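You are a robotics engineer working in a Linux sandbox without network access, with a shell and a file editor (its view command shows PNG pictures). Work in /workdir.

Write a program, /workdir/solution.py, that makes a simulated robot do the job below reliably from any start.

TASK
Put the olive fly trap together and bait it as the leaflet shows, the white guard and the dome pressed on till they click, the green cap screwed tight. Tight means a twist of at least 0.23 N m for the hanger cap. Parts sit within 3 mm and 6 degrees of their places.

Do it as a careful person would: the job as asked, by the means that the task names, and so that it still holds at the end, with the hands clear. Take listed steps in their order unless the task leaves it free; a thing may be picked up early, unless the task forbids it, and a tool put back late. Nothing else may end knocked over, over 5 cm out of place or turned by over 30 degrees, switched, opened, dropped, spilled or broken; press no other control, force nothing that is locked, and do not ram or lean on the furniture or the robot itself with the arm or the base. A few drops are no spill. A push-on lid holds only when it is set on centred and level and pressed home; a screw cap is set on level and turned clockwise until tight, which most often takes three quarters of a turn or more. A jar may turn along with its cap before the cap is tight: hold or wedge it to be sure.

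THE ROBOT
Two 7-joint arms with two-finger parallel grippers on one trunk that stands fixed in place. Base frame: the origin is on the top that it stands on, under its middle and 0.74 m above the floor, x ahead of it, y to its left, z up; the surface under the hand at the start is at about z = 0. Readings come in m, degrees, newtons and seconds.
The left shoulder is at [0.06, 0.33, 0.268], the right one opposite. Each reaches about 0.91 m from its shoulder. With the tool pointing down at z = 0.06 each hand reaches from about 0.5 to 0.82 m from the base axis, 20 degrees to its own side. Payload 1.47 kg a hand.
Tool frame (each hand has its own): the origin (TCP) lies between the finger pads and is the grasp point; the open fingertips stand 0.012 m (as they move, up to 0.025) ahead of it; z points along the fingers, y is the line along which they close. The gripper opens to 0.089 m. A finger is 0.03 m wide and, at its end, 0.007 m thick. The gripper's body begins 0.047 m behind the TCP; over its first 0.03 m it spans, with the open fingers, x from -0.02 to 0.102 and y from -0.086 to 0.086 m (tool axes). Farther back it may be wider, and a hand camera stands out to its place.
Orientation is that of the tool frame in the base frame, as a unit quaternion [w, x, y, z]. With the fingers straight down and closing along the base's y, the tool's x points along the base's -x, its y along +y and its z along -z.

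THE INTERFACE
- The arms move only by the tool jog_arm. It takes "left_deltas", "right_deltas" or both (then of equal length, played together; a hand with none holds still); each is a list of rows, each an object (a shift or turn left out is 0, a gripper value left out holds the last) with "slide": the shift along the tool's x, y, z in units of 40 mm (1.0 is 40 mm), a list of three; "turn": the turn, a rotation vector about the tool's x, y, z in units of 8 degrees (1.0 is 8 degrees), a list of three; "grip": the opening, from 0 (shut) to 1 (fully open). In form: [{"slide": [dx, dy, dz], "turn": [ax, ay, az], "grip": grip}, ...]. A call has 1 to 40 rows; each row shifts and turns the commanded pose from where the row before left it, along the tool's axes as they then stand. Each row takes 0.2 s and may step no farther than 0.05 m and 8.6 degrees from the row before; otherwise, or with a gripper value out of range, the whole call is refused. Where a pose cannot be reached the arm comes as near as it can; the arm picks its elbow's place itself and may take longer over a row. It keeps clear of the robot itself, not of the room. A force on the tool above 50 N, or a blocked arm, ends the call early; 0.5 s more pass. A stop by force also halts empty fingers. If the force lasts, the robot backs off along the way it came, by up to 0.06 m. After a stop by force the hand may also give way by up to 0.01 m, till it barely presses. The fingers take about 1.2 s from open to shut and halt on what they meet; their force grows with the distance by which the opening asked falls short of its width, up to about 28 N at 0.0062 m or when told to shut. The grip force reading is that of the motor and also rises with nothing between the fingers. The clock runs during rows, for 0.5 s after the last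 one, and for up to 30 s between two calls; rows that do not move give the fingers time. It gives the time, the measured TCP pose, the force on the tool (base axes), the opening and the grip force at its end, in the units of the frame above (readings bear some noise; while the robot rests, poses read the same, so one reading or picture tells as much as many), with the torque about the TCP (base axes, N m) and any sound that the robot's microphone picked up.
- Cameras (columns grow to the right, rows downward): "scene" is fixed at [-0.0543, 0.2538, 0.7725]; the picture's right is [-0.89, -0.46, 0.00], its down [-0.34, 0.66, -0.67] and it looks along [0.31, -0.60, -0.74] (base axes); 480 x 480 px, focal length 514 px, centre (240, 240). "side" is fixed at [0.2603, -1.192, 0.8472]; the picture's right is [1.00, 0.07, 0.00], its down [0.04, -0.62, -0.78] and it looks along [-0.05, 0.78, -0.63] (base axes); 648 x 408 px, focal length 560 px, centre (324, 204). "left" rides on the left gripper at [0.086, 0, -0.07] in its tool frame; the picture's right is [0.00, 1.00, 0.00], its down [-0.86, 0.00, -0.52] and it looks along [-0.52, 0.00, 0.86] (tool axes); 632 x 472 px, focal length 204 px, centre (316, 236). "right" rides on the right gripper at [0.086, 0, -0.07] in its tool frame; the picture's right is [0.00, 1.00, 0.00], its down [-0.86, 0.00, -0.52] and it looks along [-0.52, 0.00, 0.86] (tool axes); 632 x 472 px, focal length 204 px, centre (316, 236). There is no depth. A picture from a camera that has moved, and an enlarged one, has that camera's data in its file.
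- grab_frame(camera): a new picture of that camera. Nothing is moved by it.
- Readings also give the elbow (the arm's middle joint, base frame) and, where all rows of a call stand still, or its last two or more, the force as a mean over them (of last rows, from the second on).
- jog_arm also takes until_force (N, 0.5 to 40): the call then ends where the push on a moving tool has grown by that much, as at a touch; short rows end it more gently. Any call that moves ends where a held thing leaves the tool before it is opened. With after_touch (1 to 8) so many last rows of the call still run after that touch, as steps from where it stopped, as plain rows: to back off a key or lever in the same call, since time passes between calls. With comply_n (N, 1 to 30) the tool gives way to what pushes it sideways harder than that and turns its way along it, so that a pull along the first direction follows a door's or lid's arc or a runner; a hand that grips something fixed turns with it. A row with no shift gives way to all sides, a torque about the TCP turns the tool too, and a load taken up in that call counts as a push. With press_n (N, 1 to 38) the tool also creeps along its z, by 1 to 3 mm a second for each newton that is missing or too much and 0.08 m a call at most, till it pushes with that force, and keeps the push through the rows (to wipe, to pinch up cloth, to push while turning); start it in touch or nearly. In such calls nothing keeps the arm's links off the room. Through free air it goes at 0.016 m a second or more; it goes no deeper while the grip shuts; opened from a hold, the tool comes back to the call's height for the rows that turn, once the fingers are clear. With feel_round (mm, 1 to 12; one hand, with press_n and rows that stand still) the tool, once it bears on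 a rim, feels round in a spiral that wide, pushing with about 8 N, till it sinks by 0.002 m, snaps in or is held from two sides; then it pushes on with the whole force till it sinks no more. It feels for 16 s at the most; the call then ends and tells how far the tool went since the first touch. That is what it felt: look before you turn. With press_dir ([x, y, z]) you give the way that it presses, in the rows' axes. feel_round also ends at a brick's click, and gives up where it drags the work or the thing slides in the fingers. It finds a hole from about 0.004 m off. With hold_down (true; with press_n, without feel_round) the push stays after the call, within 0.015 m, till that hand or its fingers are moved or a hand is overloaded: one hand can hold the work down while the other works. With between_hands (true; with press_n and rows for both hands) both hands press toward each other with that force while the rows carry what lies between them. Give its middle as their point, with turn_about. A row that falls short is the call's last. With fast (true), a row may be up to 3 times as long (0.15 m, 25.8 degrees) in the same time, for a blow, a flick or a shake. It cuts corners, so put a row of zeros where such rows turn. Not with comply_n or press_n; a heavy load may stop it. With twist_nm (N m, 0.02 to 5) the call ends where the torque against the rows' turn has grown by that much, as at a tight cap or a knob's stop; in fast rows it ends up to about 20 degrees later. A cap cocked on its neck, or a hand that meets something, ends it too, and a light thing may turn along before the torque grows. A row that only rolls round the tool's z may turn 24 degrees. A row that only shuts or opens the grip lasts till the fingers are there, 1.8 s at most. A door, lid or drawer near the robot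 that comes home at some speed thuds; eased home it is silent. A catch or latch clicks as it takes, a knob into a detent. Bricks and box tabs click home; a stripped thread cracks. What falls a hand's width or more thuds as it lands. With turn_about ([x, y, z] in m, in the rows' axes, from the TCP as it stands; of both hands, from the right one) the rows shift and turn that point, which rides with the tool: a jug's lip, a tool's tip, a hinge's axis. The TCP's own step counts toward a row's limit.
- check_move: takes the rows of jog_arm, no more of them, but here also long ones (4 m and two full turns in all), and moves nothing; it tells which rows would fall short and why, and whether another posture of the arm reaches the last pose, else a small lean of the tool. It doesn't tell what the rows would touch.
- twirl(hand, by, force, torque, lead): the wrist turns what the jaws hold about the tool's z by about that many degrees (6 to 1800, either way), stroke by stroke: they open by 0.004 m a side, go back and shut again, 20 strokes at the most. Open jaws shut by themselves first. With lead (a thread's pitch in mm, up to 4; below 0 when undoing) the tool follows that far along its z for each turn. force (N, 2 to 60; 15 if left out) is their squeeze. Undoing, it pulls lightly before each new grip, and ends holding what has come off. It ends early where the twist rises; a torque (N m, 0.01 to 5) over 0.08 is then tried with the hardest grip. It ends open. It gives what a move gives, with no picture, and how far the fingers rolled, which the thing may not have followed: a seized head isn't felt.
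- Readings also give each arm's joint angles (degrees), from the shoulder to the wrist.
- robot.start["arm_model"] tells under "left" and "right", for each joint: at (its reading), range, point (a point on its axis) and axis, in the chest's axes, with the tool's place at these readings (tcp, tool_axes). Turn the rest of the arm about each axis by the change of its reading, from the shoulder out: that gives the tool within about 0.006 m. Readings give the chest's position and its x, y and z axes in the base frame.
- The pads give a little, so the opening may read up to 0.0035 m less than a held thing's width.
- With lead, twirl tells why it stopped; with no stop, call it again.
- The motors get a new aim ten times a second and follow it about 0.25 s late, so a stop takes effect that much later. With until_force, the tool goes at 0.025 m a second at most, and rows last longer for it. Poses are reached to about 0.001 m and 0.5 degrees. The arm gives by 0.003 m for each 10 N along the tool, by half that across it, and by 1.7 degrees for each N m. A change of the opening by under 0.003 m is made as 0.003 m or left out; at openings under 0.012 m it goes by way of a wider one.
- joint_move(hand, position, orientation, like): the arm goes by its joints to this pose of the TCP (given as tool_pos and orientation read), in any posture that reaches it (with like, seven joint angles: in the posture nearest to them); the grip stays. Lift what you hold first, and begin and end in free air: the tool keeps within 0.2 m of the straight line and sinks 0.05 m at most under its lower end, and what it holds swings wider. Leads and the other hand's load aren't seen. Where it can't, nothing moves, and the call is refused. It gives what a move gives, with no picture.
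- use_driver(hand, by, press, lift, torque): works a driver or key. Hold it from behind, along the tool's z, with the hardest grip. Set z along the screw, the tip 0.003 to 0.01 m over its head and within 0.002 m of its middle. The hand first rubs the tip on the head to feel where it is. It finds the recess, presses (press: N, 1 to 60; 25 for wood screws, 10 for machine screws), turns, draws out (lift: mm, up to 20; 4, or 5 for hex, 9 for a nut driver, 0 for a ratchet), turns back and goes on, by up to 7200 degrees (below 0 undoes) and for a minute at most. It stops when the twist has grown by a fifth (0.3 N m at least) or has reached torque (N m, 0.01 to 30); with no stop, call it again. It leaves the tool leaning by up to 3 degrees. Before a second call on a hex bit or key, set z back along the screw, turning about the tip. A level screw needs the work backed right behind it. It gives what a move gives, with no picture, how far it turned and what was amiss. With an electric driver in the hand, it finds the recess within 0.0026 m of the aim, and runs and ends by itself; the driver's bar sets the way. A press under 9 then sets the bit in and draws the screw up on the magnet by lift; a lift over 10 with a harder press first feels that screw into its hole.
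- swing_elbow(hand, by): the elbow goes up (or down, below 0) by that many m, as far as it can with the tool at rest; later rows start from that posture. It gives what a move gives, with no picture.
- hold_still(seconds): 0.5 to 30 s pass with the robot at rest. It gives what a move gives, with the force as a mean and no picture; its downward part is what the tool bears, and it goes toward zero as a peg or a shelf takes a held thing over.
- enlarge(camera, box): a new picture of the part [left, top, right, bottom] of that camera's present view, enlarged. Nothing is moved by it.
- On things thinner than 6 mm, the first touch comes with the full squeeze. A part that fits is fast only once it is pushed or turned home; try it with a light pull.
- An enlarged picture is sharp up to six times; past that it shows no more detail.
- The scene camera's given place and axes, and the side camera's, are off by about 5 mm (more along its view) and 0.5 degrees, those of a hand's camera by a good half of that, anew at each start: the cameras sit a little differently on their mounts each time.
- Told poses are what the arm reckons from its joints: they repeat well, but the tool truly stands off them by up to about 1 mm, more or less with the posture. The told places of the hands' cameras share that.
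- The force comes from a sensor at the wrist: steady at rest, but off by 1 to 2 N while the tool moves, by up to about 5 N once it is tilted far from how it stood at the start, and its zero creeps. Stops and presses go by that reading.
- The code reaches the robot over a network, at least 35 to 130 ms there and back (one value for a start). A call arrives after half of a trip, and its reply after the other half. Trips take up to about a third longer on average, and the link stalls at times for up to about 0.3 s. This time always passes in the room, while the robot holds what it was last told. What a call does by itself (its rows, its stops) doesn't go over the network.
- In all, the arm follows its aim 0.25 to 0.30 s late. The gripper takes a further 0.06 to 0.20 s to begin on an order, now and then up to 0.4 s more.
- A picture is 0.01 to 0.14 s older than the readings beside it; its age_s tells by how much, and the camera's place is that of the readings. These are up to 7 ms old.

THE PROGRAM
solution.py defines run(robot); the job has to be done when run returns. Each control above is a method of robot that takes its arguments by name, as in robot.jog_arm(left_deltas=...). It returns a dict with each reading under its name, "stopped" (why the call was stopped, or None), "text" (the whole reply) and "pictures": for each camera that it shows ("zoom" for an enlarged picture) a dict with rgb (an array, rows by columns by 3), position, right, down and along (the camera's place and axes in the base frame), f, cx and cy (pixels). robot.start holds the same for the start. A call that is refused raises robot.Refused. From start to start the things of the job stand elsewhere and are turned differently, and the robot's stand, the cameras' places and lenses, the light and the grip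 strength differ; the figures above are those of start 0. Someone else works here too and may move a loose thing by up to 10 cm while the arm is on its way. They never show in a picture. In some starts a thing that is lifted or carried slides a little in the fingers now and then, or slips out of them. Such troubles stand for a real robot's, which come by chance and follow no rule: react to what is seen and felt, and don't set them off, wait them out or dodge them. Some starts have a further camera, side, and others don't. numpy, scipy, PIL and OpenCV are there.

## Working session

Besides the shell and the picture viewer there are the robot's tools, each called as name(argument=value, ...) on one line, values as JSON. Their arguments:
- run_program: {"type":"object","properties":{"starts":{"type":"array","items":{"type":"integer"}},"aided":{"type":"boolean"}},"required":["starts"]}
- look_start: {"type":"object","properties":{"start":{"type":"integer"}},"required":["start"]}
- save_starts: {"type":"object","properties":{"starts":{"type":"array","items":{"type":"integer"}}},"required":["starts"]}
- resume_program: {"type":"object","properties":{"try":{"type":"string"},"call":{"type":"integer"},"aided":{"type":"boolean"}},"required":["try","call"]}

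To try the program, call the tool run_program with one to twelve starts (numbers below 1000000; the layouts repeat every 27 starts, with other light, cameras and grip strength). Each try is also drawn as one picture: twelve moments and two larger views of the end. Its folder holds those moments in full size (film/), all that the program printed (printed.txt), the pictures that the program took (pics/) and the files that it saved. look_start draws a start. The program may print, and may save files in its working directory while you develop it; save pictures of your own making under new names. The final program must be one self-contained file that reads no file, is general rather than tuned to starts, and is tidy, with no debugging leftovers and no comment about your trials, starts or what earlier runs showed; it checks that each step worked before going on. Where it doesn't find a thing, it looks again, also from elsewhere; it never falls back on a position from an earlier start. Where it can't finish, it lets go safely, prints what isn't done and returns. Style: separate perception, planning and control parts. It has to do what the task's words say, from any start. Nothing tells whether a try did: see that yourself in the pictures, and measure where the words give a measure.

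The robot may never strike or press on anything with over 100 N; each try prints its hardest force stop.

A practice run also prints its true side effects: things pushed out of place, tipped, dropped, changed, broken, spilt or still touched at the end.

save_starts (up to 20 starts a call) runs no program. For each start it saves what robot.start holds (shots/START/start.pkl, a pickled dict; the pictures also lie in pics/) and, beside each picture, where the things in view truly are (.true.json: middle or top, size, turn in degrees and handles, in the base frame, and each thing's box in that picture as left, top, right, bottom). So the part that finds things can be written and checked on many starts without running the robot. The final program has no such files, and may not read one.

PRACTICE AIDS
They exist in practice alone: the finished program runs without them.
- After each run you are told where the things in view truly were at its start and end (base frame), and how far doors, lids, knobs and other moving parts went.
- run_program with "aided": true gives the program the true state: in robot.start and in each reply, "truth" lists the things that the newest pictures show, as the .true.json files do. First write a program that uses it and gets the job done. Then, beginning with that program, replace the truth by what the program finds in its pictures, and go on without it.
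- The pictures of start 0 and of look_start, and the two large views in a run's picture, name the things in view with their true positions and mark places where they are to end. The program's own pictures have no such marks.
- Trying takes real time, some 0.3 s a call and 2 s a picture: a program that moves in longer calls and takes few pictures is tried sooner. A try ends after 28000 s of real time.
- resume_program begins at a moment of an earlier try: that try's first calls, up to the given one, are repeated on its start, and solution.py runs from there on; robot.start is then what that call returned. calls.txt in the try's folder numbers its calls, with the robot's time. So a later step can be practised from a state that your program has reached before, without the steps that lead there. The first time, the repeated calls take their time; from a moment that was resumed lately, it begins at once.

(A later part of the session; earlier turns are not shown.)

```bash
cd /workdir && ls && ls src dev && wc -l src/* && cat src/a_geometry.py src/b_things.py
```

```text
dev
ev.sh
mk_truth.sh
mont.py
p1.py
p2.py
p3.py
p4.py
p5.py
p6.py
p7.py
p8.py
pics
q1.py
q2.py
rect.py
runs
shots
show.sh
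solution.py
src
start0
t1.py
t2.py
t3.py
t4.py
tru.py
v
dev:
base0.py
base1.py
data.py
e1.py
e10.py
e11.py
e2.py
e3.py
e4.py
e5.py
e6.py
e7.py
e8.py
e9.py
lib.py
trace.py
truth_eyes.py
x1.py
x2.py

src:
a_geometry.py
b_things.py
c_perception.py
d_planning.py
e_control.py
f_job.py
   201 src/a_geometry.py
   233 src/b_things.py
   496 src/c_perception.py
   384 src/d_planning.py
   140 src/e_control.py
   447 src/f_job.py
  1901 total
"""Puts the olive fly trap together: tablets, bee guard, dome, lure cage, scent lure, hanger cap.

Parts of this file: geometry (what the things and the robot look like), perception (where
things are), planning (how to get there), control (moving and feeling), and the job itself.
Lengths are in metres and angles in degrees unless a name says otherwise.
"""
from collections import namedtuple

import cv2
import numpy as np
from scipy import ndimage
from scipy.spatial.transform import Rotation

# ======================================================================================
# Geometry
# ======================================================================================

HANDS = ("left", "right")
UP = np.array([0.0, 0.0, 1.0])
FULL_OPENING = 0.089
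HAND_CAMERA = np.array([0.086, 0.0, -0.07])


class Setback(Exception):
    """Something did not go as planned; the step can be tried again."""


class Trouble(Exception):
    """A step cannot be done."""


def unit(v):
    v = np.asarray(v, float)
    return v / np.maximum(np.linalg.norm(v, axis=-1, keepdims=True), 1e-12)


def turn(axis, degrees):
    return Rotation.from_rotvec(unit(axis) * np.radians(degrees)).as_matrix()


def angle_between(a, b):
    return float(np.degrees(np.arccos(np.clip(unit(a) @ unit(b), -1.0, 1.0))))


def wrap(degrees, period=360.0):
    return (degrees + period / 2) % period - period / 2


def heading(v):
    return float(np.degrees(np.arctan2(v[1], v[0])))


def level_direction(degrees):
    return np.array([np.cos(np.radians(degrees)), np.sin(np.radians(degrees)), 0.0])


def pose(position, axes):
    frame = np.eye(4)
    frame[:3, :3], frame[:3, 3] = axes, position
    return frame


def carry(frame, points):
    return np.asarray(points) @ frame[:3, :3].T + frame[:3, 3]


def shifted(frame, shift):
    return pose(frame[:3, 3] + shift, frame[:3, :3])


def tool_axes(yaw, lean=0.0):
    """Fingers down, the camera on the side opposite to `yaw`; a positive lean lowers the camera."""
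    return turn(UP, yaw) @ np.diag([-1.0, 1.0, -1.0]) @ turn([0, 1, 0], -lean)


def attitude(tool):
    """The yaw and lean of a tool pose, as `tool_axes` takes them."""
    yaw = heading(tool[:3, 1]) - 90
    return yaw, float(np.degrees(np.arctan2(tool[:3, 2] @ level_direction(yaw), -tool[2, 2])))


def apart(a, b):
    """The level distance between two poses."""
    return float(np.linalg.norm(a[:2, 3] - b[:2, 3]))


def axes_along(axis, across=None):
    """Right-handed axes whose z is `axis`, with x as near to `across` as it can be."""
    z = unit(axis)
    across = np.eye(3)[np.argmin(np.abs(z))] if across is None else across
    x = unit(across - (across @ z) * z)
    return np.column_stack([x, np.cross(z, x), z])


def fingertip_reach(opening):
    """How far the fingertips stand ahead of the TCP; they swing forward as they shut."""
    return float(np.sqrt(0.0547 ** 2 - (opening / 2 - 0.0095) ** 2) - 0.0297)


def gripper_spheres(opening):
    """The gripper as spheres (x, y, z, radius) in the tool frame."""
    tip, half = fingertip_reach(opening), opening / 2
    spheres = []
    for side in (-1, 1):
        spheres += [(x, side * (half + 0.0033), tip - z, 0.0035)
                    for x in (-0.0125, -0.004, 0.004, 0.0125) for z in (0.0035, 0.012, 0.022, 0.035)]
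        spheres += [(x, side * (half + 0.008), tip - z, 0.005) for x in (-0.004, 0.004) for z in (0.014, 0.024, 0.034)]
        spheres += [(0, side * (half + 0.010), tip - 0.048, 0.014), (0, side * (half + 0.025), tip - 0.062, 0.013),
                    (0, side * (0.044 + 0.72 * half), -0.050 - 0.45 * half, 0.012)]
        spheres += [(0.005, side * 0.026, -0.075, 0.030), (0.005, side * 0.020, -0.108, 0.036)]
    spheres += [(0.005, 0, -0.075, 0.028), (0, 0, -0.145, 0.045), (-0.043, 0, -0.093, 0.021), (-0.043, 0, -0.115, 0.021),
                (0.092, 0, -0.083, 0.021), (0.062, 0, -0.108, 0.014)]
    return np.array(spheres)


class Arm:
    """Kinematics of one arm, for many postures at once."""

    def __init__(self, model, chest):
        self.at = np.array(model["at"], float)
        self.low, self.high = np.array(model["range"], float).T
        self.points = carry(chest, model["point"])
        self.axes = unit(np.array(model["axis"]) @ chest[:3, :3].T)
        x, _, z = np.array(model["tool_axes"]) @ chest[:3, :3].T
        y = unit(np.cross(z, x))
        self.tool = pose(carry(chest, model["tcp"]), np.column_stack([np.cross(y, unit(z)), y, unit(z)]))
        self.shoulder = self.points[0]
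        self.sense = float(np.sign(self.axes[0, 2]))
        self._skew = np.array([np.cross(np.eye(3), axis) for axis in self.axes])
        self._links, self._centres, self.radii = self._link_spheres()

    def _link_spheres(self):
        p, a = self.points, self.sense * self.axes
        forearm = unit(a[4] * np.sign(a[4] @ (p[4] - p[3])))
        tool_z = self.tool[:3, 2]
        table = [(0, p[0] - 0.09 * UP, 0.050), (0, p[0] - 0.03 * UP - 0.02 * a[1], 0.058), (0, p[0] - 0.015 * a[1], 0.058),
                 (1, p[0] + 0.06 * a[1], 0.058), (1, 0.7 * p[0] + 0.3 * p[2] + 0.05 * a[1], 0.055),
                 (1, 0.45 * p[0] + 0.55 * p[2] + 0.01 * a[1], 0.052), (2, 0.2 * p[0] + 0.8 * p[2], 0.055),
                 (2, p[3] + 0.01 * a[3], 0.058), (3, p[3] - 0.06 * a[3], 0.055),
                 (3, p[4] - 0.27 * forearm - 0.04 * a[3], 0.060), (3, p[4] - 0.21 * forearm, 0.052),
                 (4, p[4] - 0.14 * forearm, 0.052), (4, p[4] - 0.07 * forearm, 0.065),
                 (4, p[4] + 0.04 * a[5], 0.052), (4, p[4] - 0.04 * a[5], 0.052),
                 (5, p[6] - 0.095 * tool_z, 0.050), (5, p[6] - 0.04 * tool_z, 0.046)]
        links, centres, radii = zip(*table)
        return np.array(links), np.array(centres), np.array(radii)

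    def _chain(self, postures):
        angles = np.radians(np.atleast_2d(postures) - self.at)[..., None, None]
        turns = np.eye(3) + np.sin(angles) * self._skew + (1 - np.cos(angles)) * (self._skew @ self._skew)
        chain = np.tile(np.eye(4), turns.shape[:2] + (1, 1))
        chain[..., :3, :3] = turns
        chain[..., :3, 3] = self.points - np.einsum("njab,jb->nja", turns, self.points)
        for joint in range(1, 7):
            chain[:, joint] = chain[:, joint - 1] @ chain[:, joint]
        return chain

    def tool_poses(self, postures):
        return self._chain(postures)[:, 6] @ self.tool

    def link_centres(self, postures):
        chain = self._chain(postures)[:, self._links]
        return np.einsum("nkab,kb->nka", chain[..., :3, :3], self._centres) + chain[..., :3, 3]

    def solve(self, goals, seeds, rounds=30):
        """Postures near the seeds that reach the goals, and whether each does. Joint 3 is kept still."""
        q = np.array(np.broadcast_to(seeds, (len(goals), 7)), float)
        weights = np.array([1, 1, 0.02, 1, 1, 1, 1.0])
        for _ in range(rounds + 1):
            chain = self._chain(q)
            tool = chain[:, 6] @ self.tool
            shift = goals[:, :3, 3] - tool[:, :3, 3]
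            twist = Rotation.from_matrix(goals[:, :3, :3] @ tool[:, :3, :3].transpose(0, 2, 1)).as_rotvec()
            error = np.concatenate([shift, 0.2 * twist], axis=1)
            reached = np.linalg.norm(error, axis=1) < 3e-4
            if reached.all():
                break
            axes = np.einsum("njab,jb->nja", chain[..., :3, :3], self.axes)
            points = np.einsum("njab,jb->nja", chain[..., :3, :3], self.points) + chain[..., :3, 3]
            slopes = np.concatenate([np.cross(axes, tool[:, None, :3, 3] - points), 0.2 * axes], axis=2) * weights[:, None]
            normal = slopes.transpose(0, 2, 1) @ slopes + 1e-4 * np.eye(6)
            step = np.degrees(weights * (slopes @ np.linalg.solve(normal, error[..., None]))[..., 0])
            q += step * np.minimum(1.0, 25.0 / np.maximum(np.abs(step).max(axis=1, keepdims=True), 1e-9))
        return q, reached

    def upright_postures(self, goals):
        """Postures with the elbow on top that reach the goals, and whether each does."""
        wrists = goals[:, :3, 3] - 0.25 * goals[:, :3, 2] - self.shoulder
        seeds = np.tile([0.0, -30.0, 0.0, 125.0, 0.0, 85.0, 0.0], (len(goals), 1))
        seeds[:, 0] = self.sense * np.degrees(np.arctan2(wrists[:, 1], wrists[:, 0]))
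        offset = self.tool_poses(seeds)[:, :3, :3].transpose(0, 2, 1) @ goals[:, :3, :3]
        roll = np.degrees(np.arctan2(offset[:, 1, 0] - offset[:, 0, 1], offset[:, 0, 0] + offset[:, 1, 1]))
        seeds[:, 6] = roll * np.sign(self.axes[6] @ self.tool[:3, 2])
        q, reached = self.solve(goals, seeds, rounds=40)
        q[:, [0, 4, 6]] = wrap(q[:, [0, 4, 6]])
        return q, reached

    def slack(self, postures):
        """The least distance of each joint from the ends of its range."""
        return np.minimum(postures - self.low, self.high - postures)




class Shape:
    """A round part. All sizes are given in mm; heights count from its lower end.

    section: its outline (radius, height), from the axis below round to the axis above.
    hull: the same for keeping clear of it, where that differs.
    grip: the radius at which it is taken from above, and the height of the fingertips then.
    waist: the radius and height at which it is taken to be moved on the table.
    lying_tilt: how far it leans when it has fallen over; None if it does not fall over.
    rights_from: how far it may lean and still fall on its feet when it is let go.
    reversible: both its ends are alike.
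    """

    def __init__(self, name, colour, section, grip, waist, hull=None, lying_tilt=90.0, rights_from=3.0, reversible=False):
        self.name, self.colour, self.reversible = name, colour, reversible
        self.lying_tilt, self.rights_from = lying_tilt, rights_from
        self.section = np.array(section) / 1000
        self.hull = np.array(hull or section) / 1000
        self.grip_radius, self.grip_height = np.array(grip) / 1000
        self.waist_radius, self.waist_height = np.array(waist) / 1000
        self.radius, self.height = self.section.max(axis=0)
        self.top = self.hull[:, 1].max()
        self.middle = np.array([0.0, 0.0, self.height / 2])
        self.extent = float(np.linalg.norm(self.hull - self.middle[1:], axis=1).max())
        around = np.radians(np.arange(0, 360, 22.5 if self.radius > 0.03 else 45))
        self.skin = np.array([(r * np.cos(a), r * np.sin(a), z) for r, z in self.hull[1:-1] for a in around])

    def lying_axis(self, bearing):
        return np.cos(np.radians(self.lying_tilt)) * UP + np.sin(np.radians(self.lying_tilt)) * level_direction(bearing)

    @property
    def lying_axes(self):
        """Directions of its axis that give all the silhouettes which the part can have when it lies."""
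        if self.lying_tilt is None:
            return []
        return [self.lying_axis(bearing) for bearing in range(0, 180 if self.lying_tilt == 90 else 360, 15)]

    def distance(self, points, outline):
        """Signed distance of points, given in the part's own frame, from one of its outlines."""
        flat = np.stack([np.hypot(points[..., 0], points[..., 1]), points[..., 2]], axis=-1)[..., None, :]
        starts, spans = outline[:-1], np.diff(outline, axis=0)
        offsets = flat - starts
        share = np.clip((offsets * spans).sum(-1) / (spans ** 2).sum(-1), 0, 1)
        distance = np.linalg.norm(offsets - share[..., None] * spans, axis=-1).min(-1)
        level = (starts[:, 1] > flat[..., 1]) != (outline[1:, 1] > flat[..., 1])
        within = (offsets[..., 0] * spans[:, 1] - offsets[..., 1] * spans[:, 0]) * spans[:, 1] < 0
        return np.where((level & within).sum(-1) % 2 == 1, -distance, distance)

    def first_hit(self, eye, points, outline):
        """How far along the way from the eye to each point the part is met (1: at the point); infinite where it is not."""
        rays = points - eye
        slopes = rays[:, :2] / np.where(np.abs(rays[:, 2:]) < 1e-6, 1e-6, rays[:, 2:])
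        (radii, heights), (flares, rises) = outline[:-1].T, np.diff(outline, axis=0).T
        offsets = eye[:2] + (heights - eye[2])[:, None] * slopes[:, None]
        drifts = rises[:, None] * slopes[:, None]
        a, b, c = (drifts ** 2).sum(-1) - flares ** 2, (offsets * drifts).sum(-1) - radii * flares, (offsets ** 2).sum(-1) - radii ** 2
        with np.errstate(invalid="ignore", divide="ignore"):
            shares = (np.multiply.outer([-1, 1], np.sqrt(b * b - a * c)) - b) / a
            ways = (heights + shares * rises - eye[2]) / np.where(np.abs(rays[:, 2:]) < 1e-6, 1e-6, rays[:, 2:])
        return np.where((shares >= 0) & (shares <= 1) & (ways > 0), ways, np.inf).min(axis=(0, 2))

    def silhouette(self, eye):
        """Points on the part's silhouette as it is seen from `eye`, and the direction outward at each."""
        spacing = max(0.002, self.radius / 14)
        points, tangents = [], []
        for (r, z), (next_r, next_z) in zip(self.section[1:], self.section[2:]):
            around = np.linspace(0, 2 * np.pi, int(2 * np.pi * r / spacing), endpoint=False)
            points.append(np.column_stack([r * np.cos(around), r * np.sin(around), np.full(len(around), z)]))
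            tangents.append(np.cross(UP, points[-1]))
            grazing = (r + (next_r - r) / (next_z - z) * (eye[2] - z)) / max(np.hypot(*eye[:2]), 1e-6) if next_z != z else 2
            for bearing in heading(eye) + np.degrees(np.arccos(grazing)) * np.array([-1, 1]) if abs(grazing) < 1 else ():
                first, last = r * level_direction(bearing) + z * UP, next_r * level_direction(bearing) + next_z * UP
                points.append(np.linspace(first, last, int(np.linalg.norm(last - first) / spacing) + 2)[1:-1])
                tangents.append(np.tile(last - first, (len(points[-1]), 1)))
        points = np.vstack(points)
        normals = unit(np.cross(np.vstack(tangents), points - eye))
        ahead, behind = (np.isinf(self.first_hit(eye, points + side * normals, self.section)) for side in (0.0002, -0.0002))
        return points[ahead != behind], np.where(ahead[:, None], normals, -normals)[ahead != behind]

    def resting(self, place, axis, across=None):
        """The frame of the part on the table with its middle over `place`."""
        axis = unit(axis)
        lowest = (self.section[:, 1] * axis[2] - self.section[:, 0] * np.hypot(axis[0], axis[1])).min()
        origin = np.array([place[0], place[1], 0.0]) - self.height / 2 * axis
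        return pose([origin[0], origin[1], -lowest], axes_along(axis, across))

    def stays_up(self, tilt):
        """Whether the part ends on its feet when it is let go on the table at this tilt."""
        return bool(abs(tilt) <= self.rights_from)

    def settled(self, frame):
        """The frame in which the part comes to rest when it is let go on the table."""
        axis = frame[:3, 2]
        stands = self.lying_tilt is None or angle_between(axis, UP) < self.rights_from + 10
        return self.resting(carry(frame, self.middle), UP if stands else self.lying_axis(heading(axis)), frame[:3, 0])


BASE = Shape("base", "yellow", [(0, 0), (60, 0), (63.6, 36), (60.6, 36), (56, 4), (24.5, 4), (16.5, 42), (0, 42)],
             grip=(17.5, 34), waist=(17.5, 38), lying_tilt=None)
TABLET = Shape("tablet", "brown", [(0, 0), (9.7, 0), (10.3, 0.7), (10.3, 18.9), (9.5, 19.8), (0, 19.8)],
               grip=(10.5, 13), waist=(10.5, 13), rights_from=27, reversible=True)
GUARD = Shape("bee guard", "white", [(0, 0), (21.1, 0), (21.1, 13.6), (0, 13.6)], grip=(21, 3), waist=(21, 8), rights_from=60)
DOME = Shape("dome", "white", [(0, 0), (67.3, 0), (67.3, 8.5), (63.3, 11), (56.3, 61.4), (47.4, 74.3), (19.3, 89), (19.3, 107.5), (0, 107.5)],
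             grip=(19.3, 91), waist=(19.3, 100), lying_tilt=None)
CAGE = Shape("lure cage", "green", [(0, 0), (13, 0), (13, 34), (18, 34), (18, 36.6), (13, 36.6), (13, 46.7), (0, 46.7)],
             grip=(13, 38.5), waist=(18, 35.5), lying_tilt=81.6)
LURE = Shape("scent lure", "red", [(0, 0), (8.1, 0), (8.1, 50.8), (7.4, 51.7), (0, 51.7)], grip=(8, 34), waist=(8, 36), reversible=True)
CAP = Shape("hanger cap", "green", [(0, 0), (25.1, 0), (25.1, 38), (0, 38)], grip=(25, 12), waist=(25, 24), rights_from=18,
            hull=[(0, 0), (25, 0), (25, 38), (14, 38), (14, 58), (6, 65), (0, 65)])

RING_SEAT, RING_HEIGHT, BOWL_FLOOR = 0.041, 0.009, 0.004


class Thing:
    """A part and where it is believed to be. `seat` is its frame on the base once it is mounted."""

    def __init__(self, shape):
        self.shape = shape
        self.frame = self.seat = self.last_place = None

    @property
    def middle(self):
        return carry(self.frame, self.shape.middle)

    @property
    def tilt(self):
        return angle_between(self.frame[:3, 2], UP)

    def distance(self, points, within=0.05):
        """Distance of points from the thing: exact up to `within`, a lower bound beyond."""
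        distance = np.linalg.norm(points - self.middle, axis=-1) - self.shape.extent
        near = distance < within
        local = (points[near] - self.frame[:3, 3]) @ self.frame[:3, :3]
        distance[near] = self.shape.distance(local, self.shape.hull)
        return distance


class World:
    """The parts, and the leaflet and boxes that stand behind them."""

    ACROSS = np.arange(-1.1, 1.1, 0.01)
    LEAFLET_WIDTH, LEAFLET_HEIGHT, LEAFLET_DEPTH, LEAFLET_LEAN = 0.42, 0.28, 0.22, np.radians(24)
    BOX_WIDTH, BOX_HEIGHT = 0.36, 0.08

    def __init__(self):
        self.base = Thing(BASE)
        self.tablets = [Thing(TABLET), Thing(TABLET)]
        self.guard, self.dome, self.cage, self.lure, self.cap = map(Thing, (GUARD, DOME, CAGE, LURE, CAP))
        self.things = [self.base, self.dome, self.cap, self.cage, self.lure, self.guard, *self.tablets]
        self.leaflet_front = np.full(len(self.ACROSS), np.inf)
        self.box_front = np.full(len(self.ACROSS), np.inf)

    def known(self, skip=()):
        return [thing for thing in self.things if thing.frame is not None and thing not in skip]

    def trap(self):
        """The base and all that is mounted on it."""
        return [self.base] + [thing for thing in self.things if thing.seat is not None]

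    def trap_top(self):
        return max([BASE.top] + [thing.seat[2, 3] + thing.shape.top for thing in self.trap()[1:]])

    def place(self, thing, frame):
        """Notes where a thing is, or that this is not known. What is mounted on the base goes with it."""
        thing.frame = frame
        for mounted in self.trap()[1:] if thing is self.base else ():
            mounted.frame = None if frame is None else frame @ mounted.seat

    def lose(self, thing, last_place):
        self.place(thing, None)
        thing.last_place = last_place

    def figure(self, thing):
        """What moves when a thing is moved, as (shape, frame in the thing's frame)."""
        return [(thing.shape, np.eye(4))] + [(part.shape, part.seat) for part in self.trap()[1:] if thing is self.base]

    def in_bowl(self, thing, place):
        """Whether a thing at this place would be inside the open base."""
        return (thing.shape.radius < 0.03 and self.base.frame is not None and self.dome.seat is None
                and np.hypot(*(place - self.base.frame[:3, 3])[:2]) < BASE.radius)

    def resting(self, thing, place, axis):
        return shifted(thing.shape.resting(place, axis), BOWL_FLOOR * UP * self.in_bowl(thing, place))

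    def has_room_for(self, thing, frame):
        """Whether a thing could be there, for all else that is known to be on the table."""
        middle, girth = carry(frame, thing.shape.middle)[None], min(thing.shape.radius, thing.shape.height / 2)
        others = self.known(self.trap() if thing is self.base else [thing])
        return bool(min([self.backdrop_gap(middle, 0.0)[0]] + [other.distance(middle)[0] for other in others]) > 0.5 * girth)

    def handle(self, thing):
        """The part by which a thing is lifted, and how high that part's lower end is on the thing."""
        for part in (self.dome, self.guard) if thing is self.base else ():
            if part.seat is not None:
                return part.shape, part.seat[2, 3]
        return thing.shape, 0.0

    @property
    def midline(self):
        """The y of the leaflet's middle, which is about that of the table."""
        stands = self.ACROSS[np.isfinite(self.leaflet_front)]
        return stands.mean() if len(stands) else 0.0

    def backdrop_gap(self, points, sideways=0.05):
        """Distance of points from the wall, the leaflet and the boxes, these taken as `sideways` wider than they are."""
        column = np.clip(np.round((points[..., 1] - self.ACROSS[0]) / 0.01).astype(int), 0, len(self.ACROSS) - 1)
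        leaflet, boxes = (ndimage.minimum_filter1d(front, 1 + 2 * round(sideways / 0.01))[column] - points[..., 0]
                          for front in (self.leaflet_front, self.box_front))
        z = points[..., 2]
        leaflet = leaflet * np.cos(self.LEAFLET_LEAN) + z * np.sin(self.LEAFLET_LEAN)
        wall = min(self.leaflet_front.min(), 0.52) + self.LEAFLET_DEPTH - points[..., 0]
        return np.min([np.maximum(leaflet, z - self.LEAFLET_HEIGHT), np.maximum(boxes, z - self.BOX_HEIGHT), wall], axis=0)

    def gap(self, points, skip=(), within=0.05):
        """Distance of points from all that stands on the table."""
        gap = self.backdrop_gap(points)
        for thing in self.known(skip):
            gap = np.minimum(gap, thing.distance(points, within))
        return gap


def mast_spheres():
    spheres = [(0, 0, z, 0.053) for z in (0.0, 0.03, 0.06)]
    spheres += [(x, y, 0.1, 0.02) for x in np.arange(-0.1, 0.07, 0.02) for y in (-0.02, 0.02)]
    spheres += [(-0.005 - 0.26 * (z - 0.11), 0, z, 0.025) for z in np.arange(0.12, 0.66, 0.03)]
    return np.array(spheres)


def column_spheres(arms):
    """The columns on which the arms stand."""
    return np.array([(*arm.shoulder[:2], z, radius) for arm in arms.values()
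                     for z, radius in ((-0.01, 0.066), (0.04, 0.05), (0.08, 0.05), (0.12, 0.05), (0.16, 0.05))])
```

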